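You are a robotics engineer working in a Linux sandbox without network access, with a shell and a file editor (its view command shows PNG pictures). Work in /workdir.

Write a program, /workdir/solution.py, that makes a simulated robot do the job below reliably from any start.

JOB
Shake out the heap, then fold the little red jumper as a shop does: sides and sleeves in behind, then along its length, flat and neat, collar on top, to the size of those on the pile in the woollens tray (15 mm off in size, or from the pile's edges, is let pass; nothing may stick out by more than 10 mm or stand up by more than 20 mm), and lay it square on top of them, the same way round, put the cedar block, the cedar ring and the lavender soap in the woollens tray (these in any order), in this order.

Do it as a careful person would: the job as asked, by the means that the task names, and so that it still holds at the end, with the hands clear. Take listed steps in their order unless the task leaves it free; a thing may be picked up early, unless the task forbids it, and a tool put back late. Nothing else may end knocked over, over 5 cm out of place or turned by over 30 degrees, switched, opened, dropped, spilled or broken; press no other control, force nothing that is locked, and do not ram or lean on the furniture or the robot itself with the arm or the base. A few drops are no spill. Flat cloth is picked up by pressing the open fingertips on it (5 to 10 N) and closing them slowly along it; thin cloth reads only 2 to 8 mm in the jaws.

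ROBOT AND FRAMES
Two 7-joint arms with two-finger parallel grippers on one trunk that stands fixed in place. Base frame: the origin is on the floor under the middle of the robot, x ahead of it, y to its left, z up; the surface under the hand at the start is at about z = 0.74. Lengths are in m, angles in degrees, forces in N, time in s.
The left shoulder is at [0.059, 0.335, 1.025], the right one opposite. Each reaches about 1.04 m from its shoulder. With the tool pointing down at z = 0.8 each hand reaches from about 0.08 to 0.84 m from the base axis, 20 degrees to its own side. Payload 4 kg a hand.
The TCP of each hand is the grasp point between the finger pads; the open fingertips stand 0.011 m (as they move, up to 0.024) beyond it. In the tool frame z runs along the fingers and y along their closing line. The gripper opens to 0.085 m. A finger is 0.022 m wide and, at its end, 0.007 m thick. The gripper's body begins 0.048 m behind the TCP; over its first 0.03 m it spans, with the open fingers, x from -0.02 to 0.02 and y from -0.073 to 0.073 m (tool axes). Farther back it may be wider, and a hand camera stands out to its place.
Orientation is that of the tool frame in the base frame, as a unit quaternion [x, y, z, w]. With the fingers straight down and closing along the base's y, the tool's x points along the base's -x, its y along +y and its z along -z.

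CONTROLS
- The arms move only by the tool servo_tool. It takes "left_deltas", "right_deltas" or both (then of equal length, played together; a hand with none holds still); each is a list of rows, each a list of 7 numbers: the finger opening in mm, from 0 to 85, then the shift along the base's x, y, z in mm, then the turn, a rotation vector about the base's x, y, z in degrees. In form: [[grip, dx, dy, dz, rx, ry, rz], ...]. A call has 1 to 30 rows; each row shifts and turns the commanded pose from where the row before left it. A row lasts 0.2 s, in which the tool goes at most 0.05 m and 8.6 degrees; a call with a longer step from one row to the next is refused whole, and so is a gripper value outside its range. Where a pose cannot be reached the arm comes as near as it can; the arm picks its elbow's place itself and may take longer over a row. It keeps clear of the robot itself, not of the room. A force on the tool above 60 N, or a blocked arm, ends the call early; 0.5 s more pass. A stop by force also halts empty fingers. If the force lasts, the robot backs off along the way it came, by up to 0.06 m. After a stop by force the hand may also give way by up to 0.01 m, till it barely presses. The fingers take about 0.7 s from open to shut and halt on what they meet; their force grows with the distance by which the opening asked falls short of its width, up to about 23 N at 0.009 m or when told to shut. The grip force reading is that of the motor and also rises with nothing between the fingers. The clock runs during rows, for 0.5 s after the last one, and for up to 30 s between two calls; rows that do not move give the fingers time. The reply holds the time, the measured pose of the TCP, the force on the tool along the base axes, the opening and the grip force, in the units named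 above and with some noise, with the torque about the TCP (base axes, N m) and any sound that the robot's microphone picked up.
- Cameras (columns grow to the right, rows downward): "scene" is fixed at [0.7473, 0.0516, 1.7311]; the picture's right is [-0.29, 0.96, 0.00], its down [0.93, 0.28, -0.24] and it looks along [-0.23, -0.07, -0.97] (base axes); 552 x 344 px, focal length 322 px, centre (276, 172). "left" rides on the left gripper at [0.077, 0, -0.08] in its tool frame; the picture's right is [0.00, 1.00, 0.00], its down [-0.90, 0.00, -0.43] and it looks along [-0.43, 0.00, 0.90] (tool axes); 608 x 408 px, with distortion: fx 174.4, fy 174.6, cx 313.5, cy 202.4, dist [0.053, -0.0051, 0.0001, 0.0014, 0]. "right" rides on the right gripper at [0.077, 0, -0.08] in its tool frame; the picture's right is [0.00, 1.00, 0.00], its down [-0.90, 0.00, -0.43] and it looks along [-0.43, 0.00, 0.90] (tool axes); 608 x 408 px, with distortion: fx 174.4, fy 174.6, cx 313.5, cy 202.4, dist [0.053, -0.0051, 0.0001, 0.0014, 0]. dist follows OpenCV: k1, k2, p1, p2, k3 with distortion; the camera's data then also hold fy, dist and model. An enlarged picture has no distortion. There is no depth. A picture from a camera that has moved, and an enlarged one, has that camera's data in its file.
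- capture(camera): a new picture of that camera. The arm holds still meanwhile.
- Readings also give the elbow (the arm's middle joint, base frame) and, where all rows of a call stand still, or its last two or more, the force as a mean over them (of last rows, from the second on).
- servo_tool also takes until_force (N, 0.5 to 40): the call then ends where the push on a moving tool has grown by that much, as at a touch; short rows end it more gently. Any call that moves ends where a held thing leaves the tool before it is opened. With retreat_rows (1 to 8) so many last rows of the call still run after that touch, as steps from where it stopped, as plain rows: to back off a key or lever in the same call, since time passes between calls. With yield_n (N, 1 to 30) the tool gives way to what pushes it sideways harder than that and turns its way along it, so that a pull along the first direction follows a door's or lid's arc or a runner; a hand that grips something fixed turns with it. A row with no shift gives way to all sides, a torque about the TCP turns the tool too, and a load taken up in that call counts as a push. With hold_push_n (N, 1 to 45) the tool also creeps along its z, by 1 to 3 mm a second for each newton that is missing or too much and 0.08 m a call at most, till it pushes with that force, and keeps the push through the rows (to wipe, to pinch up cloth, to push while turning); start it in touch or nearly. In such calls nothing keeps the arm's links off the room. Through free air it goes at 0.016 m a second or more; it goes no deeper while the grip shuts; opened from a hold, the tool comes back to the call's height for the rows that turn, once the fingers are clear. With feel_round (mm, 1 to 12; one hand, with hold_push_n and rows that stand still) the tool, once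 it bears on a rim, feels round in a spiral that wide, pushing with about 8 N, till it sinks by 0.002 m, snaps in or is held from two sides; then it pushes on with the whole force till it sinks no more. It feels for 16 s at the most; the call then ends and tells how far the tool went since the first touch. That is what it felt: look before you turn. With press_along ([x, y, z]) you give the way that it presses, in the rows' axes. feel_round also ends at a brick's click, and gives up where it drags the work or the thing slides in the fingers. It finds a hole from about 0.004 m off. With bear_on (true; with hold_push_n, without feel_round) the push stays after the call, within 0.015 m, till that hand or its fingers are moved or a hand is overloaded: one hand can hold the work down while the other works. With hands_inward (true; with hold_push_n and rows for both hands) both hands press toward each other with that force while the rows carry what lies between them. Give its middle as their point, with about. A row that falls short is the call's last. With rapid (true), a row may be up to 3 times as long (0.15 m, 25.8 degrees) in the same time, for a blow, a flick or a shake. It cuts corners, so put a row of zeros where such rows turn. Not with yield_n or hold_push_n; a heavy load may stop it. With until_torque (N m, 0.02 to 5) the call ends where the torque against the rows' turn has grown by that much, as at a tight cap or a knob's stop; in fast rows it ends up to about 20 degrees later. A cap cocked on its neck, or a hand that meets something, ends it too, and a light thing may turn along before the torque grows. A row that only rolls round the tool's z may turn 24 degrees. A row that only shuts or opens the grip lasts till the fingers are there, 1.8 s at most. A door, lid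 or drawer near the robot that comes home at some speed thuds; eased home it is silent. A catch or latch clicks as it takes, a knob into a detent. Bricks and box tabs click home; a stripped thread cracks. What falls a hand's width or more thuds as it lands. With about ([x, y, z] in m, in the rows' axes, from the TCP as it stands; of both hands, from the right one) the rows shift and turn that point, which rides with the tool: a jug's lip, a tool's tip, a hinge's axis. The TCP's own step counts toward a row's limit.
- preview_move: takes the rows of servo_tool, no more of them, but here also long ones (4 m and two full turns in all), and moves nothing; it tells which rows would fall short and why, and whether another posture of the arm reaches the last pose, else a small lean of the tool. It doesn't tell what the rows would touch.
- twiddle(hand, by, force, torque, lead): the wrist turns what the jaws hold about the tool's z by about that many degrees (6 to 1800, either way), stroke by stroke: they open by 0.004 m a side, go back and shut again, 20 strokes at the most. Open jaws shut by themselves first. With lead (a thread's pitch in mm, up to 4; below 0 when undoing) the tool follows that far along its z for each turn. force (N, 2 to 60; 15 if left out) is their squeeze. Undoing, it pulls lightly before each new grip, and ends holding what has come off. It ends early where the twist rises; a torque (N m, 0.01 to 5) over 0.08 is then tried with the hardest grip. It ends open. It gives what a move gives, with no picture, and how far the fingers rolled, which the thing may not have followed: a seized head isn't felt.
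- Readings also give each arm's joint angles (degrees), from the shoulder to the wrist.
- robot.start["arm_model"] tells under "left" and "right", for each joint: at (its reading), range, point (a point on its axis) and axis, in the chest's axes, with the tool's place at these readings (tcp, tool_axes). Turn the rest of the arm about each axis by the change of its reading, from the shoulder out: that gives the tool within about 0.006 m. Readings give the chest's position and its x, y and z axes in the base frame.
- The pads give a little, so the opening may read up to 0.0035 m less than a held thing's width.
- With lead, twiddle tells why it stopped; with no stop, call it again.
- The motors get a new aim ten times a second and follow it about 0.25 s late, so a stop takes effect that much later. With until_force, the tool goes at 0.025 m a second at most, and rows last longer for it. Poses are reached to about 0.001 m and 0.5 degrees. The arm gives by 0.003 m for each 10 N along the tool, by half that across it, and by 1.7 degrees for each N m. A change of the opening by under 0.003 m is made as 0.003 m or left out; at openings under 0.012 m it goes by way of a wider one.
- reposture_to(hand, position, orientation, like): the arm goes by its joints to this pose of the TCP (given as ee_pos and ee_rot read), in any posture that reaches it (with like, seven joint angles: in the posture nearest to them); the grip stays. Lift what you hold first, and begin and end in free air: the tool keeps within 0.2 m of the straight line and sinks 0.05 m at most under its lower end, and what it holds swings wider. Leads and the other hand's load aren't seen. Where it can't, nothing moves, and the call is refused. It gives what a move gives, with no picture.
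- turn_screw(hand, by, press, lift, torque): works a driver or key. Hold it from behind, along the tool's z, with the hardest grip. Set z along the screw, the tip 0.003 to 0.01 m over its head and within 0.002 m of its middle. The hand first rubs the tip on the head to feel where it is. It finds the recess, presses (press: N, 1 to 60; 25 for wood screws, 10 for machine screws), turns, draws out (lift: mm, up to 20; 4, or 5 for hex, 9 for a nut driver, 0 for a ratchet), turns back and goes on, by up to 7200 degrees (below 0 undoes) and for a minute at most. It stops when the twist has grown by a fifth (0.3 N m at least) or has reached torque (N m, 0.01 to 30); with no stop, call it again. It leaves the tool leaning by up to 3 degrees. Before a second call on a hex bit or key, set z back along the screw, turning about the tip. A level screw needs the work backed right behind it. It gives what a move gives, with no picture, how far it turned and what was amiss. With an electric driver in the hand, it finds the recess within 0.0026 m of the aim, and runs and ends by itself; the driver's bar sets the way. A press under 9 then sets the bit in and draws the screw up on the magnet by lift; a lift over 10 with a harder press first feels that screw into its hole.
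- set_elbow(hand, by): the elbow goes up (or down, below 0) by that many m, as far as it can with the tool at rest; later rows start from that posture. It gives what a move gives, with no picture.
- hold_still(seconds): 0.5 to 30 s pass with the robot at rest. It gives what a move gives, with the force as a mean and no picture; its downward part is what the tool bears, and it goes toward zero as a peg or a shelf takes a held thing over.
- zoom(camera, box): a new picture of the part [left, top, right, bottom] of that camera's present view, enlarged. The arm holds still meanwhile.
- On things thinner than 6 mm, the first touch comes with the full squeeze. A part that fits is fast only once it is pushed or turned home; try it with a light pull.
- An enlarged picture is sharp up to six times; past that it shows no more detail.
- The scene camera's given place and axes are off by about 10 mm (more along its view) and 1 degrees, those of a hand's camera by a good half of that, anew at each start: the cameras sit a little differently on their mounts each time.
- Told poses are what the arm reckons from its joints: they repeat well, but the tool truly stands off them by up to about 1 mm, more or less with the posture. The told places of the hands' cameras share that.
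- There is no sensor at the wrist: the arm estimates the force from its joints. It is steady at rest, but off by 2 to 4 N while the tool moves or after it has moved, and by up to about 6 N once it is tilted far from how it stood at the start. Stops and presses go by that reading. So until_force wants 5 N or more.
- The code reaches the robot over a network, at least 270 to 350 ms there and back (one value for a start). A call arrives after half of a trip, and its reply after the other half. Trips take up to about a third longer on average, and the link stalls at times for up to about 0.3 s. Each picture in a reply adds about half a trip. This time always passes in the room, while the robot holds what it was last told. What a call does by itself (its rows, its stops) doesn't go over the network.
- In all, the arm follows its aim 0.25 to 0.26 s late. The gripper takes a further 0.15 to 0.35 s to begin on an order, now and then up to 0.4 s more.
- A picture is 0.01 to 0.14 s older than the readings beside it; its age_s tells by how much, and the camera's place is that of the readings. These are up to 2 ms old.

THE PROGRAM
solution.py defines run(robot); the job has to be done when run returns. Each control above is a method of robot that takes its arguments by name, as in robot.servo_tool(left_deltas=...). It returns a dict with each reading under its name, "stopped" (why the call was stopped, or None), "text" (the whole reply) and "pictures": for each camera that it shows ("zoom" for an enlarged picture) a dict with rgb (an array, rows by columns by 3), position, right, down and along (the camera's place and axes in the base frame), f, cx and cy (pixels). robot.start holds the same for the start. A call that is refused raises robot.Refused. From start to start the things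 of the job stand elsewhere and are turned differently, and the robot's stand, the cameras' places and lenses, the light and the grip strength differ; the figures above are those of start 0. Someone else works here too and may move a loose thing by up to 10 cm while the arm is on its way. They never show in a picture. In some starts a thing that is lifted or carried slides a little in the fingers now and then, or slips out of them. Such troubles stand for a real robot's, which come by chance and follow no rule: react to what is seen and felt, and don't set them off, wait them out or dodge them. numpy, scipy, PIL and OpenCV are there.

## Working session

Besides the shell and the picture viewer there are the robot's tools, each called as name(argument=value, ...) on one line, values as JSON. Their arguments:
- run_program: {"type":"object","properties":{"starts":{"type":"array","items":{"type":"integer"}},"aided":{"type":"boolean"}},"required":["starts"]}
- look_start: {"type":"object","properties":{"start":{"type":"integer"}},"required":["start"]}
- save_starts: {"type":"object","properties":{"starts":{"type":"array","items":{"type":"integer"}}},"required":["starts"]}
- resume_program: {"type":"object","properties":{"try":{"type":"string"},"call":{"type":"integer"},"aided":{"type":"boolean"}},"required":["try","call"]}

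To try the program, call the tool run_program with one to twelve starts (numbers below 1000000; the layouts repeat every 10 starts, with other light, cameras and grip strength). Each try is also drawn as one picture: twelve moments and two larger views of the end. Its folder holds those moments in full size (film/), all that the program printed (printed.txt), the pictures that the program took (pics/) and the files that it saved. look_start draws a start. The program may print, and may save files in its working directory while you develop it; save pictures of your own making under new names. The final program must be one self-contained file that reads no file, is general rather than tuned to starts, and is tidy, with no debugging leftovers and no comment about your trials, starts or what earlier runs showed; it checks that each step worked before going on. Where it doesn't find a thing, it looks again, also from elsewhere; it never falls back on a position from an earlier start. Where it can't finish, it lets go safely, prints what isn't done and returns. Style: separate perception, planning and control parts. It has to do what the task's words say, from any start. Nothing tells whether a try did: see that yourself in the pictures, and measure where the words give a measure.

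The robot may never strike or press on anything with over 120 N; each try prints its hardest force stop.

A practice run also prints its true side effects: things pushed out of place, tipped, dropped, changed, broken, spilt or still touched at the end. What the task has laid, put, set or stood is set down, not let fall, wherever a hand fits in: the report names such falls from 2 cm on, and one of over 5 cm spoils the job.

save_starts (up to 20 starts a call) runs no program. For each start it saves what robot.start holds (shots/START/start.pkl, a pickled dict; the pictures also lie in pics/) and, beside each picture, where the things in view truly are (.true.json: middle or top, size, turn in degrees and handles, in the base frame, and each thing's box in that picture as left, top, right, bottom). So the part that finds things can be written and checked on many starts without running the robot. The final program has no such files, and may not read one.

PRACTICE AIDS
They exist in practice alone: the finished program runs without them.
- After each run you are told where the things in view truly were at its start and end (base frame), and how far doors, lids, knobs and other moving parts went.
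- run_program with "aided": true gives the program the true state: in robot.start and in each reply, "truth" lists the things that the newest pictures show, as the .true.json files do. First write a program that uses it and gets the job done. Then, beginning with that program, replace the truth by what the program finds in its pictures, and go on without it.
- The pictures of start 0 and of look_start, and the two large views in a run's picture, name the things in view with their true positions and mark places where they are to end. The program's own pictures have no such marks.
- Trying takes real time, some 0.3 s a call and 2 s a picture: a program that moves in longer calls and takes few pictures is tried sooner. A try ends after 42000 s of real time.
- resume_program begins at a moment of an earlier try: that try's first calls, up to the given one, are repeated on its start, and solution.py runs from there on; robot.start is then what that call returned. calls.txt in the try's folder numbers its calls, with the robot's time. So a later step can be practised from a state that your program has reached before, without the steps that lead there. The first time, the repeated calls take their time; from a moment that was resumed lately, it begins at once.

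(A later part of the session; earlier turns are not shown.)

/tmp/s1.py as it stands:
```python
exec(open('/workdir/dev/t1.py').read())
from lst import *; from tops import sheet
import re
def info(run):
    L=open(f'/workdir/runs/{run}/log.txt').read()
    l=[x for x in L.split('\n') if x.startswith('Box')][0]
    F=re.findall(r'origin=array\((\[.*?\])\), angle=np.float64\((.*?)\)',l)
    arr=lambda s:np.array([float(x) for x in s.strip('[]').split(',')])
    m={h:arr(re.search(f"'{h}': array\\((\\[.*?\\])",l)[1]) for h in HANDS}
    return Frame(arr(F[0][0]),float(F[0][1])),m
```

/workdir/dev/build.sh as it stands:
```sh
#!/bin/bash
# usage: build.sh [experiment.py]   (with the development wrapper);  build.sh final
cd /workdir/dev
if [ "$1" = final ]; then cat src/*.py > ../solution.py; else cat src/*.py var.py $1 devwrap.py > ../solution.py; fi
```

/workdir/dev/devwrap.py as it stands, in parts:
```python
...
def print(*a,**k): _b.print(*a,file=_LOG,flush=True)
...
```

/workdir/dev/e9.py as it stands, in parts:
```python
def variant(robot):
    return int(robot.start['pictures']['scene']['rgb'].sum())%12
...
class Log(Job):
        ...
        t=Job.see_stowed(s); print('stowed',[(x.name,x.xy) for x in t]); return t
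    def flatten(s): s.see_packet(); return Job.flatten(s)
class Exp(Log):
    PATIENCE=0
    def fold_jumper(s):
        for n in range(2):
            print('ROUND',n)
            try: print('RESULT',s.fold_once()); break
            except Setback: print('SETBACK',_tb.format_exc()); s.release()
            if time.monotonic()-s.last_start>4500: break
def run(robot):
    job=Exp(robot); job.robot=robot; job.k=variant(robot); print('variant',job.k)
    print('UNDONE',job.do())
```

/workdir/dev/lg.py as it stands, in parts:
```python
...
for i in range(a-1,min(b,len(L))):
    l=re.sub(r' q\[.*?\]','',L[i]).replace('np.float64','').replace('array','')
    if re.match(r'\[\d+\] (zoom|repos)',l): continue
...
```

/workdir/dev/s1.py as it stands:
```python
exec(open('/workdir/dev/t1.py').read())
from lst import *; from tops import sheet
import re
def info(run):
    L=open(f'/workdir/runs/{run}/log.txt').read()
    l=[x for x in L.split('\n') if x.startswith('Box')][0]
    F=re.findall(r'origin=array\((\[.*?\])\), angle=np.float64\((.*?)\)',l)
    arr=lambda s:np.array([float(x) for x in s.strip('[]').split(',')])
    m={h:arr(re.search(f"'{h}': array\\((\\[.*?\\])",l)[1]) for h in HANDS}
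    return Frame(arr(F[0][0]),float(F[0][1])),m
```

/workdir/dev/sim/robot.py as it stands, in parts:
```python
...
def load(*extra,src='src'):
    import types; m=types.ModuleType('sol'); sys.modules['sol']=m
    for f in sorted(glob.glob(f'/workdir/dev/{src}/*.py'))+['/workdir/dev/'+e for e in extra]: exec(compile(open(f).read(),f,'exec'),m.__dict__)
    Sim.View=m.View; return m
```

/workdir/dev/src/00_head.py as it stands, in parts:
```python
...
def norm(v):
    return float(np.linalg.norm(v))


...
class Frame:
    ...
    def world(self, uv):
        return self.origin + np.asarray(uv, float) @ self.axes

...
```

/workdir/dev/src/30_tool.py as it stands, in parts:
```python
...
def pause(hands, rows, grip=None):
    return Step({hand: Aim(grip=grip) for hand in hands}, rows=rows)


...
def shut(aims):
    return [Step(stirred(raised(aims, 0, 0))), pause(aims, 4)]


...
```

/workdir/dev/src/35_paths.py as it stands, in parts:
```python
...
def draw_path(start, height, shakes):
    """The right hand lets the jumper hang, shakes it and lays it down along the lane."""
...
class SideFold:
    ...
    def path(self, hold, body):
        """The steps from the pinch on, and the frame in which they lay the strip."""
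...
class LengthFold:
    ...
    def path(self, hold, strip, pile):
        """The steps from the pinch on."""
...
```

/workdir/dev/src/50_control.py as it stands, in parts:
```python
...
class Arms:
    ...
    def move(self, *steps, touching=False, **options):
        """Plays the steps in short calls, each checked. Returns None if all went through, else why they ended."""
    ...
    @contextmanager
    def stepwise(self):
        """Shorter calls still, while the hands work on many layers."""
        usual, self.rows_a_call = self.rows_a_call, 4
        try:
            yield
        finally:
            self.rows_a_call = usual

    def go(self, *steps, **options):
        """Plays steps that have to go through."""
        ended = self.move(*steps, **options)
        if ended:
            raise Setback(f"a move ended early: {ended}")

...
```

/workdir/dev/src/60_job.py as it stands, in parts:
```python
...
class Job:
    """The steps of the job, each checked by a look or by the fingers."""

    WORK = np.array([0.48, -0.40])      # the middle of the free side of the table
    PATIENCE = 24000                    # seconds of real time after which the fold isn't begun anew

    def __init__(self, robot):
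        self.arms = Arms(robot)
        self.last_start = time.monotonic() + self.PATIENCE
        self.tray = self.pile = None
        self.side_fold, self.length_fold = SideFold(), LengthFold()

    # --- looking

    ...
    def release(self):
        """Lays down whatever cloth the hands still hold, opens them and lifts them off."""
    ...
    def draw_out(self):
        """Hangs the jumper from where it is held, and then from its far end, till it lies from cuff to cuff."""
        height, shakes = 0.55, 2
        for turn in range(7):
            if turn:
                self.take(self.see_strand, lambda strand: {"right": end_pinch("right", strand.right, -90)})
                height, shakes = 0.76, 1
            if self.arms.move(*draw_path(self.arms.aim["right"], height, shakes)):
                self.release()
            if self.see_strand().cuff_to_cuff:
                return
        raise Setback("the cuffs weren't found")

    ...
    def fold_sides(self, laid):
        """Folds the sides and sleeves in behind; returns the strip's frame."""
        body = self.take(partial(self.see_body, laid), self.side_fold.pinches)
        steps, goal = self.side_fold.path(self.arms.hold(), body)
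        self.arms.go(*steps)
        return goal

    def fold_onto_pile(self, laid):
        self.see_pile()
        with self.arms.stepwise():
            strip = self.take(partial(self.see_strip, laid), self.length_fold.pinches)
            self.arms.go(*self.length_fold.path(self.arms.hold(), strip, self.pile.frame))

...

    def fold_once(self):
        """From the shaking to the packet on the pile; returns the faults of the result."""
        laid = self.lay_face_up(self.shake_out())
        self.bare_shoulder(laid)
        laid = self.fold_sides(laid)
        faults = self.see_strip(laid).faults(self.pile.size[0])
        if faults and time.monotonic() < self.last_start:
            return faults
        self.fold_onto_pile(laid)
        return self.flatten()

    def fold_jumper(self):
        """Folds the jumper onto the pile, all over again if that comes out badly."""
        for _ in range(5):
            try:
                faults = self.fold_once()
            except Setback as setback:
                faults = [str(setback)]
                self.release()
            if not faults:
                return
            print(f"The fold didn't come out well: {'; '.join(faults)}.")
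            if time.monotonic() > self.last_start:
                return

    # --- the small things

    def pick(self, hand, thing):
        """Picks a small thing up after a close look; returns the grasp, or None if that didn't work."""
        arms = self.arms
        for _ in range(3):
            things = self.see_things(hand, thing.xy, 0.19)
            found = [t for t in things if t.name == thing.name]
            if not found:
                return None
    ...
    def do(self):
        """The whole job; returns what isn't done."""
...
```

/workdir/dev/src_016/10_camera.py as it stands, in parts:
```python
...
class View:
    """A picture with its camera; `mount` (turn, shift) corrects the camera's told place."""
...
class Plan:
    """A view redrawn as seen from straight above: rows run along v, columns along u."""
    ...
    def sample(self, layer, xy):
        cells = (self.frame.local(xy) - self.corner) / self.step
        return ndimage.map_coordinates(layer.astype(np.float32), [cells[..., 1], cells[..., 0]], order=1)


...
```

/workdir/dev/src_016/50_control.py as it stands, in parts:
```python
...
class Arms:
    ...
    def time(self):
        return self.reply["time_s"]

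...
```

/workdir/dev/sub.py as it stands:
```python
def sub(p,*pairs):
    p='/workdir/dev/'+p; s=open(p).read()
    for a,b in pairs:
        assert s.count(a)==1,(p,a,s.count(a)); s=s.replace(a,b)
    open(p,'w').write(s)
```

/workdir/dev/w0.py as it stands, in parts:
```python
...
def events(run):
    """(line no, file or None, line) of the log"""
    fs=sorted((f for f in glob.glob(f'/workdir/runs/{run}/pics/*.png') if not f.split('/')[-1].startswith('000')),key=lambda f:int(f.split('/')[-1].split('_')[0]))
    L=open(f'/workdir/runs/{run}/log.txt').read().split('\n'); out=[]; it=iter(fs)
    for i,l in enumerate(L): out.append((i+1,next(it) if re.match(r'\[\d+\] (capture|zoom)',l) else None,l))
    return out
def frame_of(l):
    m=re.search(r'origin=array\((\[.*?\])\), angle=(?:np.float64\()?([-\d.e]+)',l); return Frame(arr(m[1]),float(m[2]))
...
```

```bash
cd /workdir/runs/021_start115; grep -n -E "^(Box|packet|stowed)" log.txt | sed -E 's/np.float64//g' | cut -c1-330; grep -n "text:" log.txt | cut -c1-200; cd /workdir/dev; cat src/10_camera.py src/15_things.py src/17_tray.py src/40_grasp.py
```

```text
25:Box(frame=Frame(origin=array([ 0.429, -0.024]), angle=(-2.706274525697991)), size=array([0.178, 0.183])) Box(frame=Frame(origin=array([0.412, 0.007]), angle=(-2.5036484607425016)), size=array([0.263, 0.28 ])) {'left': array([ 0.002, -0.009,  0.024,  0.001, -0.003,  0.008]), 'right': array([-0.003, -0.002, -0.001, -0.002, -0.0
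274:Box(frame=Frame(origin=array([ 0.429, -0.022]), angle=(-2.612091362956107)), size=array([0.178, 0.182])) Box(frame=Frame(origin=array([0.412, 0.01 ]), angle=(-2.4772106028232623)), size=array([0.262, 0.282])) {'left': array([ 0.002, -0.009,  0.024,  0.001, -0.003,  0.008]), 'right': array([-0.003, -0.002, -0.001, -0.002, -0.
308:packet Frame(origin=array([ 0.429, -0.022]), angle=(-2.6806128656123946)) {'edges': [-90, 91, -86, 96], 'ext': [-92, 96, -86, 93], 'size': [182, 182], 'skew': (-0.3), 'n': 23179, 'h': [22, 38], 'bulge': [46, -54], 'faults': []} {'name': 'little red jumper', 'centre': [0.411, -0.023, 0.81], 'corners': [[0.354, 0.067, 0.823], 
326:packet Frame(origin=array([ 0.429, -0.022]), angle=(-2.5646086685030207)) {'edges': [-90, 92, -90, 96], 'ext': [-92, 96, -90, 93], 'size': [182, 186], 'skew': (-0.7), 'n': 23548, 'h': [21, 33], 'bulge': [39, -54], 'faults': []} {'name': 'little red jumper', 'centre': [0.41, -0.023, 0.809], 'corners': [[0.351, 0.068, 0.807], 
336:packet Frame(origin=array([ 0.429, -0.022]), angle=(-2.673723602555276)) {'edges': [-90, 92, -90, 95], 'ext': [-92, 96, -90, 92], 'size': [182, 185], 'skew': (-0.9), 'n': 23138, 'h': [21, 33], 'bulge': [39, -44], 'faults': []} {'name': 'little red jumper', 'centre': [0.41, -0.023, 0.809], 'corners': [[0.351, 0.068, 0.807], [
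341:stowed []
360:stowed [('lavender soap', array([0.356, 0.107]))]
379:stowed [('lavender soap', array([0.355, 0.107])), ('cedar ring', array([0.428, 0.102]))]
386:stowed [('lavender soap', array([0.355, 0.107])), ('cedar ring', array([0.428, 0.102]))]
405:stowed [('lavender soap', array([0.355, 0.107])), ('cedar ring', array([0.428, 0.101])), ('cedar block', array([0.499, 0.099]))]
414:packet Frame(origin=array([ 0.429, -0.021]), angle=(-2.618949632418144)) {'edges': [-91, 102, -90, 94], 'ext': [-92, 120, -90, 92], 'size': [192, 184], 'skew': (0.1), 'n': 24030, 'h': [19, 32], 'bulge': [37, -56], 'faults': ["the packet's size is off", "the packet isn't square on the pile", 'something sticks out of the packe

# -------------------------------------------------------------- perception

class View:
    """A picture with its camera; `mount` (turn, shift) corrects the camera's told place."""

    def __init__(self, picture, mount=np.zeros(6)):
        self.picture = picture
        self.rgb = picture["rgb"]
        told = np.array([picture["right"], picture["down"], picture["along"]]).T
        self.axes = told @ Rotation.from_rotvec(mount[:3]).as_matrix()
        self.position = picture["position"] + told @ mount[3:]
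        self.focal = np.array([picture["f"], picture.get("fy", picture["f"])])
        self.centre = np.array([picture["cx"], picture["cy"]]) - 0.5
        self.dist = np.array(picture.get("dist", np.zeros(5)), float)

    def project(self, points):
        p = (np.atleast_2d(points) - self.position) @ self.axes
        x, y = (p[:, :2] / np.maximum(p[:, 2:], 1e-3)).T
        k1, k2, p1, p2, k3 = self.dist
        r2 = np.minimum(x * x + y * y, 6.0)
        gain = 1 + r2 * (k1 + r2 * (k2 + r2 * k3))
        bent = np.c_[x * gain + 2 * p1 * x * y + p2 * (r2 + 2 * x * x),
                     y * gain + 2 * p2 * x * y + p1 * (r2 + 2 * y * y)]
        return bent * self.focal + self.centre

    def rays(self, pixels):
        flat = ((np.asarray(pixels, float) - self.centre) / self.focal).reshape(-1, 1, 2)
        xy = cv2.undistortPoints(flat, np.eye(3), self.dist).reshape(-1, 2)
        return np.c_[xy, np.ones(len(xy))] @ self.axes.T

    def on_plane(self, pixels, height):
        rays = self.rays(pixels)
        along = (TABLE + height - self.position[2]) / np.minimum(rays[:, 2:], -1e-3)
        return (self.position + rays * along)[:, :2]

    def box(self, points):
        """The part of the picture that holds these points."""
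        pixels = self.project(points)
        size = np.array(self.rgb.shape[1::-1])
        low = np.clip(pixels.min(0), 0, size - 20)
        high = np.clip(pixels.max(0), low + 20, size)
        return [int(v) for v in (*low, *high)]


class Plan:
    """A view redrawn as seen from straight above: rows run along v, columns along u."""

    def __init__(self, view, frame, u_range, v_range, height, step=0.001):
        self.view, self.frame, self.step, self.height = view, frame, step, height
        self.corner = np.array([u_range[0], v_range[0]])
        self.uv = np.stack(np.meshgrid(np.arange(*u_range, step), np.arange(*v_range, step)), -1)
        self.rgb, self.seen = self.redrawn(view, height)

    def redrawn(self, view, height):
        """The colours that a view gives the cells if they lie at that height, and which of them it sees."""
        xy = self.frame.world(self.uv.reshape(-1, 2))
        pixels = view.project(np.c_[xy, np.full(len(xy), TABLE + height)]).reshape(self.uv.shape).astype(np.float32)
        seen = np.all((pixels >= 0) & (pixels <= np.array(view.rgb.shape[1::-1]) - 1), axis=-1)
        return cv2.remap(view.rgb.astype(np.float32), pixels, None, cv2.INTER_LINEAR), seen

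    def world(self, cells):
        """Table points of cells given as (column, row)."""
        return self.frame.world(self.corner + np.asarray(cells, float) * self.step)

    def points(self, mask):
        return self.frame.world(self.uv[mask])

    def sample(self, layer, xy):
        cells = (self.frame.local(xy) - self.corner) / self.step
        return ndimage.map_coordinates(layer.astype(np.float32), [cells[..., 1], cells[..., 0]], order=1)


BASE = Frame(np.zeros(2), 0.0)


def disc(radius):
    return cv2.getStructuringElement(cv2.MORPH_ELLIPSE, (2 * int(radius) + 1,) * 2)


def opened(mask, radius):
    return cv2.morphologyEx(mask.astype(np.uint8), cv2.MORPH_OPEN, disc(radius)) > 0


def closed(mask, radius):
    return cv2.morphologyEx(mask.astype(np.uint8), cv2.MORPH_CLOSE, disc(radius)) > 0


def grown(mask, radius):
    return cv2.dilate(mask.astype(np.uint8), disc(radius)) > 0


def largest(mask):
    count, labels, stats, _ = cv2.connectedComponentsWithStats(mask.astype(np.uint8))
    return labels == 1 + np.argmax(stats[1:, cv2.CC_STAT_AREA]) if count > 1 else mask


def tints(plan):
    """How much redder and how much bluer than the table each cell is."""
    logs = np.log(cv2.GaussianBlur(plan.rgb, (0, 0), 1.0) + 4)
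    red, blue = logs[..., 0] - logs[..., 1], logs[..., 2] - logs[..., 1]
    pale = plan.seen & (np.abs(red) < 0.17) & (logs[..., 1] > np.log(45))
    if not pale.any():
        return red, blue
    return red - np.median(red[pale]), blue - np.median(blue[pale])


@dataclass
class Thing:
    """A small thing: its middle on the table and the azimuth of its long side."""
    name: str
    xy: np.ndarray
    angle: float
    pixel: np.ndarray
    view: View


THING_SIZE = {"cedar block": (0.045, 0.028, 0.020), "cedar ring": (0.037, 0.037, 0.017),
              "lavender soap": (0.050, 0.032, 0.020)}
THING_MIDDLE = 0.0095
ROUNDING = 0.003     # what the rounded edges take off the outline


def silhouette(plan, name, xy, angle, floor):
    """The cells that a small thing would cover if it lay there."""
    length, width, height = np.array(THING_SIZE[name]) - ROUNDING
    if name == "cedar ring":
        outline = length / 2 * heading(np.arange(0, 360, 15)).T
    else:
        outline = np.array([[1, 1], [1, -1], [-1, -1], [-1, 1]]) * [width / 2, length / 2]
    eye, level = plan.view.position[:2], plan.view.position[2] - TABLE
    points = np.vstack([eye + (Frame(xy, angle).world(outline) - eye) * (level - plan.height) / (level - z)
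                        for z in (floor + ROUNDING / 2, floor + ROUNDING / 2 + height)])
    cells = np.round(16 * (plan.frame.local(points) - plan.corner) / plan.step).astype(np.int32)
    return cv2.fillConvexPoly(np.zeros(plan.seen.shape, np.uint8), cv2.convexHull(cells), 1, shift=4) > 0


def things_in(plan, lavender, cedar, least_fit=0.78):
    """The small things that these two masks of a plan show whole."""
    floor, lit = plan.height - THING_MIDDLE, plan.seen & (plan.rgb.max(-1) > 26)
    things = []
    for names, mask in ((["lavender soap"], lavender), (["cedar block", "cedar ring"], cedar)):
        count, labels, stats, _ = cv2.connectedComponentsWithStats(opened(lit & mask, 2).astype(np.uint8))
        for label in range(1, count):
            left, top, columns, rows, area = stats[label]
            if not 500 < area < 3800:
                continue
            u, v = plan.corner + np.array([left + columns / 2, top + rows / 2]) * plan.step
            patch = Plan(plan.view, plan.frame, (u - 0.05, u + 0.05), (v - 0.05, v + 0.05), plan.height)
            solid = ndimage.binary_fill_holes(plan.sample(labels == label, plan.frame.world(patch.uv)) > 0.5)
            if not patch.seen[grown(solid, 3)].all():
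                continue
            xy = patch.points(solid).mean(0)
            fits = []
            for name in names:
                for angle in [0] if name == "cedar ring" else range(0, 180, 3):
                    shape = silhouette(patch, name, xy, angle, floor)
                    fits.append(((shape & solid).sum() / (shape | solid).sum(), name, angle))
            fit, name, angle = max(fits)
            if fit > least_fit:
                things.append(Thing(name, xy, angle, plan.view.project(above(xy, plan.height))[0], plan.view))
    return things


def find_things(view):
    """The small things on the table."""
    plan = Plan(view, BASE, (-0.45, 0.35), (0.5, 0.92), THING_MIDDLE)
    red, blue = tints(plan)
    return things_in(plan, blue > 0.2, red > 0.33)


def calibrate(sightings):
    """How each hand camera sits on its mount, from (hand, thing) sightings out of several poses."""
    places, groups = [], []
    for _, thing in sightings:
        near = [i for i, place in enumerate(places) if norm(place - thing.xy) < 0.033]
        groups.append(near[0] if near else len(places))
        if not near:
            places.append(thing.xy)
    spread = np.tile([0.009] * 3 + [0.004] * 3, 2)

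    def misfit(x):
        mounts = dict(zip(HANDS, x[:12].reshape(2, 6)))
        misses = [View(thing.view.picture, mounts[hand]).on_plane([thing.pixel], THING_MIDDLE)[0]
                  - x[12:].reshape(-1, 2)[group] for (hand, thing), group in zip(sightings, groups)]
        return np.r_[np.ravel(misses) / 0.0007, 0.5 * x[:12] / spread]

    fit = least_squares(misfit, np.r_[np.zeros(12), np.ravel(places)], loss="soft_l1", x_scale=0.005)
    fit = least_squares(misfit, fit.x, loss="cauchy", f_scale=1.5, x_scale=0.005)
    return dict(zip(HANDS, fit.x[:12].reshape(2, 6)))


@dataclass
class Box:
    """A rectangle on the table; its size is given along u and along v of its frame."""
    frame: Frame
    size: np.ndarray

    def corners(self, margin=0.0):
        return self.frame.world(np.array([[1, 1], [1, -1], [-1, -1], [-1, 1]]) * (self.size / 2 + margin))

    def contains(self, xy, margin=0.0):
        return bool(np.all(np.abs(self.frame.local(xy)) < self.size / 2 + margin))

    def right_of(self, xy, margin):
        """The point, moved out to the rectangle's right if it is nearer than the margin."""
        return self.frame.world([-self.size[0] / 2 - margin, self.frame.local(xy)[1]]) if self.contains(xy, margin) else xy

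    def carried(self, before, after):
        """The rectangle after a frame that bears it has gone from `before` to `after`."""
        angle = self.frame.angle + after.angle - before.angle
        return Box(Frame(after.world(before.local(self.frame.origin)), angle), self.size)


def fit_box(plan, mask, near=0.0):
    """The rectangle that the mask's sides follow, its v axis within 45 degrees of `near`."""
    outline = max(cv2.findContours(mask.astype(np.uint8), cv2.RETR_EXTERNAL, cv2.CHAIN_APPROX_NONE)[0], key=len)
    points = plan.world(outline[:, 0])
    angle = near + wrap(-cv2.minAreaRect(outline)[2] - near + plan.frame.angle, 90)
    uv = Frame(np.zeros(2), angle).local(points)

    def gaps(x):
        return (np.abs(Frame(x[:2], x[2]).local(points)) - x[3:] / 2).max(1) / 0.001

    fit = least_squares(gaps, [*plan.points(mask).mean(0), angle, *np.ptp(uv, axis=0)],
                        loss="soft_l1", x_scale=[0.01, 0.01, 5, 0.01, 0.01]).x
    return Box(Frame(fit[:2], fit[2]), fit[3:] + plan.step)


TRAY_RIM, TRAY_FLOOR, TRAY_WALL = 0.022, 0.005, 0.006
PILE_TOP, PILE_EDGE, FOLDED_THICKNESS = 0.056, 0.04, 0.026
PILE_ROUNDING = 0.007       # what the shaded, rounded edges take off the pile's outline


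def wood_mask(plan):
    red, blue = tints(plan)
    return plan.seen & (red > 0.1) & (red < 0.5) & (blue < -0.25)


def find_tray(view):
    """The tray's rim, or None."""
    plan = Plan(view, BASE, (-0.2, 0.245), (0.245, 0.66), TRAY_RIM)
    wood = largest(opened(closed(wood_mask(plan), 3), 1))
    if wood.sum() * plan.step ** 2 < 0.012:
        return None
    hull = cv2.convexHull(np.argwhere(wood)[:, ::-1].astype(np.int32))
    tray = fit_box(plan, cv2.fillConvexPoly(np.zeros(wood.shape, np.uint8), hull, 1) > 0)
    return tray if np.all((tray.size > 0.24) & (tray.size < 0.32)) else None


def find_pile(view, tray):
    """The top jumper of the pile, or None."""
    plan = Plan(view, tray.frame, (-0.2, 0.2), (-0.2, 0.2), PILE_EDGE)
    rim = view.on_plane(view.project([above(xy, TRAY_RIM) for xy in tray.corners(-0.003)]), PILE_EDGE)
    cells = np.round((plan.frame.local(rim) - plan.corner) / plan.step).astype(np.int32)
    inside = cv2.fillConvexPoly(np.zeros(plan.seen.shape, np.uint8), cells, 1) > 0
    red, _ = tints(plan)
    green = plan.rgb[..., 1]
    middle = np.linalg.norm(plan.uv, axis=-1) < 0.04
    knit = inside & (red < 0.6 * np.median(red[middle]) + 0.4 * np.percentile(red[inside], 75))
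    knit &= green > 0.45 * np.median(green[middle])
    knit = largest(opened(ndimage.binary_fill_holes(closed(opened(knit, 2), 4)), 8))
    if not knit.any():
        return None
    pile = fit_box(plan, knit)
    return Box(pile.frame, pile.size + PILE_ROUNDING) if np.all((pile.size > 0.15) & (pile.size < 0.22)) else None


def things_in_tray(view, tray):
    """The small things in the tray's free strip, told from its floor by their colours."""
    half = tray.size / 2 - TRAY_WALL / 2
    plan = Plan(view, tray.frame, (half[0] - 0.086, half[0]), (-half[1], half[1]), TRAY_FLOOR + THING_MIDDLE)
    red, blue = (tint - np.median(tint) for tint in tints(plan))
    cedar = ndimage.binary_fill_holes((red > 0.16) & (plan.rgb[..., 0] > 0.38 * np.median(plan.rgb[..., 0])))
    return things_in(plan, blue > 0.45, opened(cedar, 5), 0.66)


GRASP_LEAN = 30
CARRY_HEIGHT = 0.04


@dataclass
class Grasp:
    """A grasp of a small thing: the camera's side, which the fingers lean to, and the width between them."""
    hand: str
    xy: np.ndarray
    camera: float
    width: float

    def at(self, height, grip=None):
        """The hand with the thing's foot at that height."""
        rot = tool(self.camera, GRASP_LEAN)
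        tips = self.xy + 0.004 * heading(self.camera)
        return {self.hand: Aim(tips_at(tips, height + 0.0025, rot, self.width), rot, grip)}

    def possible(self):
        return reaches(self.hand, self.xy, tool(self.camera, GRASP_LEAN))


def plan_grasp(hand, thing, others):
    """The grasp with most room for the fingers, by the thing's ends if it can; None if it is out of reach."""
    length, width, _ = 1000 * np.array(THING_SIZE[thing.name])
    out = outward(hand, thing.xy)
    sides = [(thing.angle + 90, length), (thing.angle, width)] if length > width else \
        [(out + turn, width) for turn in (0, 30, -30, 60, -60)]
    grasps = [Grasp(hand, thing.xy, out + wrap(camera - out, 180), across) for camera, across in sides]

    def room(grasp):
        fingers = Frame(grasp.xy, grasp.camera).world(np.outer([1, -1], [grasp.width / 2000 + 0.012, 0]))
        return min([0.045] + [norm(finger - other.xy) for finger in fingers for other in others])

    return max(filter(Grasp.possible, grasps), key=room, default=None)


def plan_parking(grasp, thing, others, tray):
    """A free place beyond the tray for a thing in the right hand, turned so that the left one can take it."""
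    camera = -25 if grasp.width > 33 or thing.name == "cedar ring" else 65
    spots = [np.array([tray.corners()[:, 0].max() + ahead, y]) for ahead in (0.06, 0.09, 0.12)
             for y in np.arange(-0.06, 0.13, 0.02)]
    places = [replace(grasp, xy=xy, camera=camera) for xy in spots]
    return max(filter(Grasp.possible, places), key=lambda p: min([0.09] + [norm(p.xy - o.xy) for o in others]))


def plan_berth(grasp, tray, pile, taken):
    """A place for a thing in the left hand in the tray's strip left of the pile, off those taken, and the way in."""
    beside = tray.frame.local(pile.corners())[:, 0].max() + 0.003
    middle = (beside + tray.size[0] / 2 - TRAY_WALL) / 2
    berths = [tray.frame.world([middle, v]) for v in np.arange(-0.06, 0.09, 0.012)]
    berth = max(berths, key=lambda xy: min([0.066] + [norm(xy - other) for other in taken]))
    entry = tray.frame.world([middle + 0.015, tray.size[1] / 2 + 0.05])
    return replace(grasp, xy=berth, camera=tray.frame.angle - 90), entry
```

```bash
cd /workdir/dev; grep -n "longest" src_016/*.py src_015/*.py; cat mock.py | head -120; cat dry0.py; cat var.py | head -5
```

```text
src_016/50_control.py:56:    def move(self, *steps, touching=False, longest=13, **options):
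src_016/50_control.py:57:        """Plays the steps in calls of `longest` rows at most. Returns None if all went through, else why they ended."""
src_016/50_control.py:62:        calls = np.array_split(np.arange(1, len(track)), -(-(len(track) - 1) // longest))
src_016/60_job.py:180:            if self.arms.move(*draw_path(self.arms.aim["right"], height, shakes), longest=9):
src_016/60_job.py:196:            arms.go(*cuff_path(arms.hold(), dict(arms.aim)), longest=11)
src_015/50_control.py:51:    def move(self, *steps, touching=False, longest=13, **options):
src_015/50_control.py:52:        """Plays the steps in calls of `longest` rows at most. Returns None if all went through, else why they ended."""
src_015/50_control.py:57:        calls = np.array_split(np.arange(1, len(track)), -(-(len(track) - 1) // longest))
src_015/60_job.py:178:            if self.arms.move(*draw_path(self.arms.aim["right"], height, shakes), longest=9):
src_015/60_job.py:194:            arms.go(*cuff_path(arms.hold(), dict(arms.aim)), longest=11)
import sys,os,pickle,numpy as np,cv2,importlib.util
sys.path.insert(0,'/workdir/dev')
from kin import Kin
from scipy.spatial.transform import Rotation as Rot
class Mock:
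    class Refused(Exception): pass
    def __init__(s,n=0):
        s.start=pickle.load(open(f'/workdir/shots/{n}/start.pkl','rb'))
        s.K={h:Kin(s.start['arm_model'][h]) for h in('left','right')}; s.q={h:s.K[h].at.copy() for h in s.K}; s.g={h:85 for h in s.K}; s.t=0; s.awake=0
    def pose(s,h): x,R,_,_=s.K[h].fk(s.q[h]); return x,Rot.from_matrix(R)
    def out(s,**k):
        o={'stopped':None,'text':'','time_s':round(s.t,1),'pictures':{}}
        for h in s.K:
            p,r=s.pose(h); o.update({h+'_ee_pos':p.round(4).tolist(),h+'_ee_rot':r.as_quat().tolist(),h+'_width':max(s.g[h]+(10 if 12<s.g[h]<39 else 0),5)/1000,h+'_wrist_force':[0,0,0],h+'_joint angles':np.degrees(s.q[h]).round().tolist()})
        o.update(k); return o
    def reposture_to(s,hand,position,orientation,like=None):
        q=L=np.radians(like)
        for _ in range(8): q,e=s.K[hand].ik(np.array(position),Rot.from_quat(orientation),q+0.3*(L-q))
        s.q[hand]=q; assert e<2e-3,e; s.t+=3; return s.out()
    def hold_still(s,seconds): s.t+=seconds; return s.out()
    def servo_tool(s,rapid=False,**kw):
        held=min(s.g.values())==0
        for h in s.K:
            rows=kw.get(h+'_deltas')
            if not rows: continue
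            assert len(rows)<=30; p,r=s.pose(h); n=len(rows)
            for w in rows:
                k=3 if rapid else 1
                assert np.linalg.norm(w[1:4])<=50*k and np.linalg.norm(w[4:])<=8.6*k and 0<=w[0]<=85,w
                p=p+np.array(w[1:4])/1000; r=Rot.from_rotvec(w[4:],degrees=True)*r; s.g[h]=w[0]
                s.q[h],e=s.K[h].ik(p,r,s.q[h])
                if e>3e-3: print('unreach',h,p.round(3),round(e,3),np.degrees(s.q[h]).round())
        s.t+=0.85+0.2*n
        if held or min(s.g.values())==0: s.awake+=0.85+0.2*n
        return s.out()
    def cam(s,c):
        cam=dict(s.start['pictures'][c])
        if c!='scene':
            p,r=s.pose(c); cam.update(position=p+r.apply([.077,0,-.08]),right=r.apply([0,1,0]),down=r.apply([-.903,0,-.43]),along=r.apply([-.43,0,.903]))
        cam['rgb']=np.full_like(cam['rgb'],150); return cam
    def truth(s): return [{'name':'little red jumper','own_corners':[],'neck':0,'lies_open':1,'top_z':.75}]
    def capture(s,camera): s.t+=.5; return s.out(pictures={camera:s.cam(camera)},truth=s.truth())
    def zoom(s,camera,box): s.t+=.5; return s.out(pictures={'zoom':s.cam('scene')},truth=s.truth())
if __name__=='__main__':
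    os.chdir('/tmp'); sp=importlib.util.spec_from_file_location('sol','/workdir/solution.py'); sol=importlib.util.module_from_spec(sp); sys.modules['sol']=sol; sp.loader.exec_module(sol)
    sol.find_tray=lambda v:sol.Box(sol.Frame(np.array([.42,.05]),2),np.array([.27,.29]))
    sol.find_pile=lambda v,t:sol.Box(sol.Frame(np.array([.44,.02]),2),np.array([.177,.182]))
    TH={'cedar block':([.666,.179],30),'cedar ring':([.747,-.148],0),'lavender soap':([.717,-.227],100)}
    sol.find_things=lambda v,**k:[sol.Thing(n,np.array(xy),a,v.project(sol.above(xy,.0095))[0],v) for n,(xy,a) in TH.items()]
    sol.calibrate=lambda s:{}
    sol.things_in_tray=lambda v,t:[x for x in sol.find_things(v) if t.contains(x.xy)]
    pk,sd=sol.Job.pick,sol.Job.set_down
    def pick(s,h,t): s.cur=t.name; return pk(s,h,t)
    def set_down(s,p,f,*a): TH[s.cur]=(p.xy,65); return sd(s,p,f,*a)
    sol.Job.pick,sol.Job.set_down=pick,set_down
    m=Mock(int(sys.argv[1]) if len(sys.argv)>1 else 0); sol.run(m); print('awake',m.awake,'t',m.t)
    if len(sys.argv)<3: print(open('log.txt').read())
# ---- dry run: synthetic cloth pictures, hands kept above the real heap
import inspect as _ins
_rng=np.random.default_rng(0); _n={}
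def _body(r,l):
    """outline with sleeves: 't' trailing, 'n' aside, 'f' folded"""
    def half(m):
        if m=='f': return np.array([[0,0],[.08,0],[.085,.1],[.088,.22],[.085,.28],[.082,.338],[.061,.352],[.047,.369],[0,.356]])
        sl={'t':[[.20,.25],[.16,.43],[.11,.43],[.11,.326]],'n':[[.30,.33],[.27,.37],[.17,.3],[.128,.316]]}[m]
        return np.vstack([[[0,0]],HALF_BODY[:4],sl,HALF_BODY[5:]])
    return np.vstack([half(r),half(l)[::-1]*[-1,1]])
def _draw(s,hand,P,h=.004):
    a=s.arms; p,r=a.measured(hand); cam=dict(a.robot.start['pictures'][hand]); cam.update(position=p+r.apply([.077,0,-.08]),right=r.apply([0,1,0]),down=r.apply([-.903,0,-.43]),along=r.apply([-.43,0,.903]))
    im=np.full_like(cam['rgb'],150); v=View(cam); P=np.vstack([np.linspace(a_,b,10) for a_,b in zip(P,np.roll(P,-1,0))])
    cv2.fillPoly(im,[np.clip(v.project([above(x,h) for x in P]),-3000,3000).round().astype(np.int32)],(120,40,20))
    cam['rgb']=im; return View(cam)
_R=lambda m:_rng.uniform(-m,m); _jog=lambda f:Frame(f.origin+[_R(.006),_R(.006)],f.angle+_R(3)); _S={}
def _see(s,around=Job.WORK,height=0.004,closer=True):
    s.clear('left'); s.arms.reposture('right',lookout(around)); return Cloth(_draw(s,'right',_S['P'],_S['h']),height)
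def _after(name,f):
    g=globals()[name]
    def w(*a): _S['P']=f(*a); _S['h']=.004; return g(*a)
    globals()[name]=w
_S.update(P=np.array([.46,-.32])+0.08*heading(np.arange(0,360,30)).T,h=.004)
def _strand(*a):
    _n['d']=_n.get('d',0)+1; e=(-.88 if _n['d']%2==0 else -.7)+_R(.03); x=.46+_R(.06); return np.array([[.44,-.18],[.48,-.18],[.52,-.5],[x+.02,e],[x-.02,e],[.4,-.5]])
_after('draw_path',_strand)
_TH=np.array([[0,0],[.1285,0],[.14,.1],[.25,.18],[.38,.18],[.38,.21],[0,.206]])
def _cuff(*a):
    _n['c']=_n.get('c',0)+1
    if _n['c']==1 and _n['k']%3==0: x=.45+_R(.06); y=-.5+_R(.1); return np.array([[.66,-.15],[.68,-.15],[.6,-.5],[.68,-.87],[.66,-.87],[x,y-.04],[x,y+.04]])
    return Frame(np.array([.37+_R(.03),-.52+_R(.03)]),_R(14)).world(np.vstack([_TH,_TH[::-1]*[-1,1]]))
_after('cuff_path',_cuff)
def _hem(h,f,goal): _n['lay']=_n.get('lay',0)+1; return _jog(goal).world(_body('t','t'))
_after('hem_path',_hem); _after('sleeve_path',lambda b,t:b.hem.world(_body('n','n')))
_sp=SideFold.path
def _sp2(s,h,b):
    r=_sp(s,h,b); _S['P']=_jog(r[1]).world(_body('f','f')); return r
SideFold.path=_sp2
_lp=LengthFold.path
def _lp2(s,h,st,pile):
    _S.update(P=Frame(pile.world([0,-.275]),pile.angle).world(np.maximum(_body('f','f'),[-1,.185])),h=.075); return _lp(s,h,st,pile)
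LengthFold.path=_lp2
def front_seam(view,frame,h): return 0.03 if (_n.get('lay',0)+_n['k'])%2 else 0
def _packet(s):
    s.see_tray()
    for u in (0.0,0.09): s.arms.travel("left", Aim(above(s.pile.frame.world([u, -0.07]), 0.34), tool(s.pile.frame.angle), 85)); v=_draw(s,'left',_S['P'],.075) if u==0 else v
    return Packet([v,v],s.pile)
Job.see_packet=_packet; Job.see_cloth=_see
Cloth.differs=lambda s,o,xy:_rng.random()<.06
Arms.holds=lambda s,h:s.aim[h].grip==0
_tips_at=tips_at; DRY=-1
def _high(xy,height,rot,opening=0): return _tips_at(xy,max(height,DRY) if xy[1]<-0.13 else height,rot,opening)
_fj=Exp.fold_jumper
def _fj2(s):
    global tips_at,_rng; _n['k']=s.k; _rng=np.random.default_rng(s.k); tips_at=_high; _fj(s); tips_at=_tips_at
Exp.fold_jumper=_fj2

VAR={322.0: 0, 391.9: 1, 301.6: 2, 297.3: 3, 387.3: 4, 308.5: 5, 295.2: 6, 401.3: 7, 342.0: 8, 303.6: 9, 415.2: 10, 457.0: 11, 384.5: 12, 288.3: 13, 472.6: 18, 327.2: 15, 398.6: 16, 269.2: 17, 441.4: 19}
```

```bash
cd /workdir/dev; export OMP_NUM_THREADS=1; cp -r src src_021; cat > /tmp/ed.py <<'E'
import sys; sys.path.insert(0,'/workdir/dev')
from sub import sub
sub('src/50_control.py',
('''    def stepwise(self):
        """Shorter calls still, while the hands work on many layers."""
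        usual, self.rows_a_call = self.rows_a_call, 4
''','''    def calls_of(self, rows):
        """Calls of another length: longer where the cloth has to flow, shorter to check a heavy load more often."""
        usual, self.rows_a_call = self.rows_a_call, rows
'''))
sub('src/30_tool.py',("pause(aims, 4)]","pause(aims, 8)]"))
sub('src/60_job.py',
('''    PATIENCE = 24000                    # seconds of real time after which the fold isn't begun anew
''','''    ATTEMPTS, PATIENCE = 5, 24000       # how often, and for how many seconds of real time, the fold may be begun
'''),
('''        self.last_start = time.monotonic() + self.PATIENCE
''','''        self.attempts, self.last_start = 0, time.monotonic() + self.PATIENCE
'''),
('''            if self.arms.move(*draw_path(self.arms.aim["right"], height, shakes)):
                self.release()
''','''            with self.arms.calls_of(9):
                ended = self.arms.move(*draw_path(self.arms.aim["right"], height, shakes))
            if ended:
                self.release()
'''),
('''        self.arms.go(*steps)
        return goal''','''        with self.arms.calls_of(13):
            self.arms.go(*steps)
        return goal'''),
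("self.arms.stepwise()","self.arms.calls_of(4)"),
('''    def fold_once(self):
        """From the shaking to the packet on the pile; returns the faults of the result."""
''','''    def may_start_over(self):
        return self.attempts < self.ATTEMPTS and time.monotonic() < self.last_start

    def fold_once(self):
        """From the shaking to the packet on the pile; returns the faults of the result."""
        self.attempts += 1
'''),
("if faults and time.monotonic() < self.last_start:","if faults and self.may_start_over():"),
('''        for _ in range(5):
            try:
                faults = self.fold_once()''','''        while self.may_start_over():
            try:
                faults = self.fold_once()'''),
('''            if time.monotonic() > self.last_start:
                return

    # --- the small''','''
    # --- the small'''))
E
python3 /tmp/ed.py; sed -n '/def may_start_over/,/--- the small/p' src/60_job.py
python3 - <<'E'
s=open('/workdir/dev/e9.py').read()
s=s[:s.index("    def flatten(s)")]+'''class Exp(Log):
    def fold_once(s):
        print('ROUND',s.attempts,round(time.monotonic()-s.last_start+s.PATIENCE))
        try: f=Log.fold_once(s)
        except Setback: print('SETBACK',_tb.format_exc()); raise
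        print('RESULT',f); return f
def run(robot):
    job=Exp(robot); job.robot=robot; job.k=variant(robot); print('variant',job.k)
    u=job.do(); print('UNDONE',u); _b.print('attempts',job.attempts,'undone',u)
'''
open('/workdir/dev/e10.py','w').write(s)
E
./build.sh "e10.py dry0.py"; for k in 0 1 2 3 4 5; do python3 mock.py $k q | tail -4; grep -E "^(ROUND|RESULT|UNDONE|SETBACK|Traceback)" /tmp/log.txt | tr '\n' ' ' | cut -c1-400; echo; done
```

```text
    def may_start_over(self):
        return self.attempts < self.ATTEMPTS and time.monotonic() < self.last_start

    def fold_once(self):
        """From the shaking to the packet on the pile; returns the faults of the result."""
        self.attempts += 1
        laid = self.lay_face_up(self.shake_out())
        self.bare_shoulder(laid)
        laid = self.fold_sides(laid)
        faults = self.see_strip(laid).faults(self.pile.size[0])
        if faults and self.may_start_over():
            return faults
        self.fold_onto_pile(laid)
        return self.flatten()

    def fold_jumper(self):
        """Folds the jumper onto the pile, all over again if that comes out badly."""
        while self.may_start_over():
            try:
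                faults = self.fold_once()
            except Setback as setback:
                faults = [str(setback)]
                self.release()
            if not faults:
                return
            print(f"The fold didn't come out well: {'; '.join(faults)}.")

    # --- the small things
attempts 1 undone []
awake 101.40000000000002 t 407.5999999999998
ROUND 0 0 RESULT [] UNDONE [] 

attempts 1 undone []
awake 101.60000000000002 t 448.2999999999999
ROUND 0 0 RESULT [] UNDONE [] 

attempts 1 undone []
awake 126.14999999999998 t 461.45000000000005
ROUND 0 0 RESULT [] UNDONE [] 

attempts 1 undone []
awake 126.14999999999998 t 461.45000000000005
ROUND 0 0 RESULT [] UNDONE [] 

attempts 1 undone []
awake 101.40000000000002 t 407.5999999999998
ROUND 0 0 RESULT [] UNDONE [] 

attempts 1 undone []
awake 101.60000000000002 t 407.7999999999998
ROUND 0 0 RESULT [] UNDONE [] 
```

```bash
cd /tmp; export OMP_NUM_THREADS=1; cat > h2.py <<'E'
from w0 import *
import glob,os
def gape(view,frame,h):
    plan = Plan(view, frame, (-0.08, 0.08), (-0.01, 0.05), h)
    light = np.log(plan.rgb[..., 0] + 4)
    lines = np.clip(cv2.GaussianBlur(light, (0, 0), 3) - cv2.GaussianBlur(light, (0, 0), 1.0), -0.1, 0.1)
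    u=np.linspace(-.05,.05,41)
    v,sl=(x.reshape(-1,1) for x in np.meshgrid(np.arange(.011,.027,.001),np.arange(-.08,.081,.02)))
    P=np.stack(np.broadcast_arrays(u,v+sl*u),-1)
    sc=np.percentile(plan.sample(lines,frame.world(P)),25,axis=1); i=sc.argmax()
    return sc[i],v[i,0]
R=[]
for d in sorted(glob.glob('/workdir/runs/01[56]_*')+glob.glob('/workdir/runs/021_*')):
    run=os.path.basename(d)
    try: G,m=info(run); E=events(run)
    except Exception as e: continue
    z=None; last=None; lastn=-99
    for i,f,l in E:
        if f and 'zoom' in f: z=f
        if l.startswith('body'):
            fr=frame_of(l)
            if last is None or norm(fr.origin-last)>.004 or i-lastn>17:
                s,v=gape(View(load(z),m['right']),fr,.004); R.append((round(s,4),round(v,3),run,i,round(fr.origin[0],3)))
            last=fr.origin; lastn=i
for r in sorted(R,reverse=True)[:28]: print(r)
print(len(R))
E
python3 h2.py
```

```text
(np.float32(0.0535), np.float64(0.017), '015_start10', 151, np.float64(0.682))
(np.float32(0.0526), np.float64(0.026), '016_start100', 143, np.float64(0.692))
(np.float32(0.0371), np.float64(0.019), '015_start7', 371, np.float64(0.676))
(np.float32(0.0279), np.float64(0.026), '015_start7', 340, np.float64(0.678))
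(np.float32(0.025), np.float64(0.017), '015_start10', 344, np.float64(0.7))
(np.float32(0.024), np.float64(0.023), '015_start10', 120, np.float64(0.681))
(np.float32(0.0227), np.float64(0.016), '015_start3', 230, np.float64(0.684))
(np.float32(0.0203), np.float64(0.024), '015_start7', 309, np.float64(0.685))
(np.float32(0.02), np.float64(0.017), '015_start9', 107, np.float64(0.7))
(np.float32(0.0198), np.float64(0.013), '015_start6', 241, np.float64(0.684))
(np.float32(0.0191), np.float64(0.026), '021_start118', 197, np.float64(0.701))
(np.float32(0.0191), np.float64(0.018), '015_start9', 355, np.float64(0.694))
(np.float32(0.017), np.float64(0.021), '021_start121', 130, np.float64(0.701))
(np.float32(0.0153), np.float64(0.017), '021_start117', 196, np.float64(0.694))
(np.float32(0.0151), np.float64(0.011), '021_start121', 109, np.float64(0.319))
(np.float32(0.0149), np.float64(0.011), '015_start9', 92, np.float64(0.309))
(np.float32(0.0149), np.float64(0.011), '015_start0', 120, np.float64(0.68))
(np.float32(0.0135), np.float64(0.011), '015_start5', 320, np.float64(0.678))
(np.float32(0.0094), np.float64(0.019), '015_start10', 329, np.float64(0.308))
(np.float32(0.0081), np.float64(0.011), '016_start100', 127, np.float64(0.308))
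(np.float32(0.0069), np.float64(0.026), '021_start115', 231, np.float64(0.312))
(np.float32(0.0057), np.float64(0.026), '015_start2', 293, np.float64(0.309))
(np.float32(0.0055), np.float64(0.026), '021_start118', 176, np.float64(0.308))
(np.float32(0.0047), np.float64(0.026), '016_start103', 124, np.float64(0.305))
(np.float32(0.0027), np.float64(0.026), '015_start10', 105, np.float64(0.294))
(np.float32(0.0026), np.float64(0.019), '016_start105', 120, np.float64(0.316))
(np.float32(0.0025), np.float64(0.026), '021_start113', 121, np.float64(0.251))
(np.float32(0.0022), np.float64(0.026), '015_start9', 340, np.float64(0.3))
74
```

```bash
cd /workdir/dev; ./build.sh "e10.py"; python3 -c "import ast;ast.parse(open('/workdir/solution.py').read())"; grep -c "dry run" ../solution.py; tail -60 ../solution.py | head -22
```

```text
0
    def see_body(s,laid):
        b=Job.see_body(s,laid); print('body',b.hem,b.neck,round(b.collar.angle,1),b.front_up,b.lies_flat(),b.shoulder_bare()); return b
    def see_strip(s,laid):
        b=Job.see_strip(s,laid); print('strip',b.hem,strip_info(b),b.faults(s.pile.size[0])); return b
    def see_strand(s):
        b=Job.see_strand(s); print('strand',b.left,b.right,b.cuff_to_cuff); return b
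    def see_packet(s):
        p=Job.see_packet(s); print('packet',s.pile.frame,packet_info(p),s.robot.truth.get('little red jumper')); return p
    def see_pile(s): Job.see_pile(s); print(s.pile,s.tray,s.arms.mount)
    def see_stowed(s):
        t=Job.see_stowed(s); print('stowed',[(x.name,x.xy) for x in t]); return t
class Exp(Log):
    def fold_once(s):
        print('ROUND',s.attempts,round(time.monotonic()-s.last_start+s.PATIENCE))
        try: f=Log.fold_once(s)
        except Setback: print('SETBACK',_tb.format_exc()); raise
        print('RESULT',f); return f
def run(robot):
    job=Exp(robot); job.robot=robot; job.k=variant(robot); print('variant',job.k)
    u=job.do(); print('UNDONE',u); _b.print('attempts',job.attempts,'undone',u)

# ---- development wrapper
```

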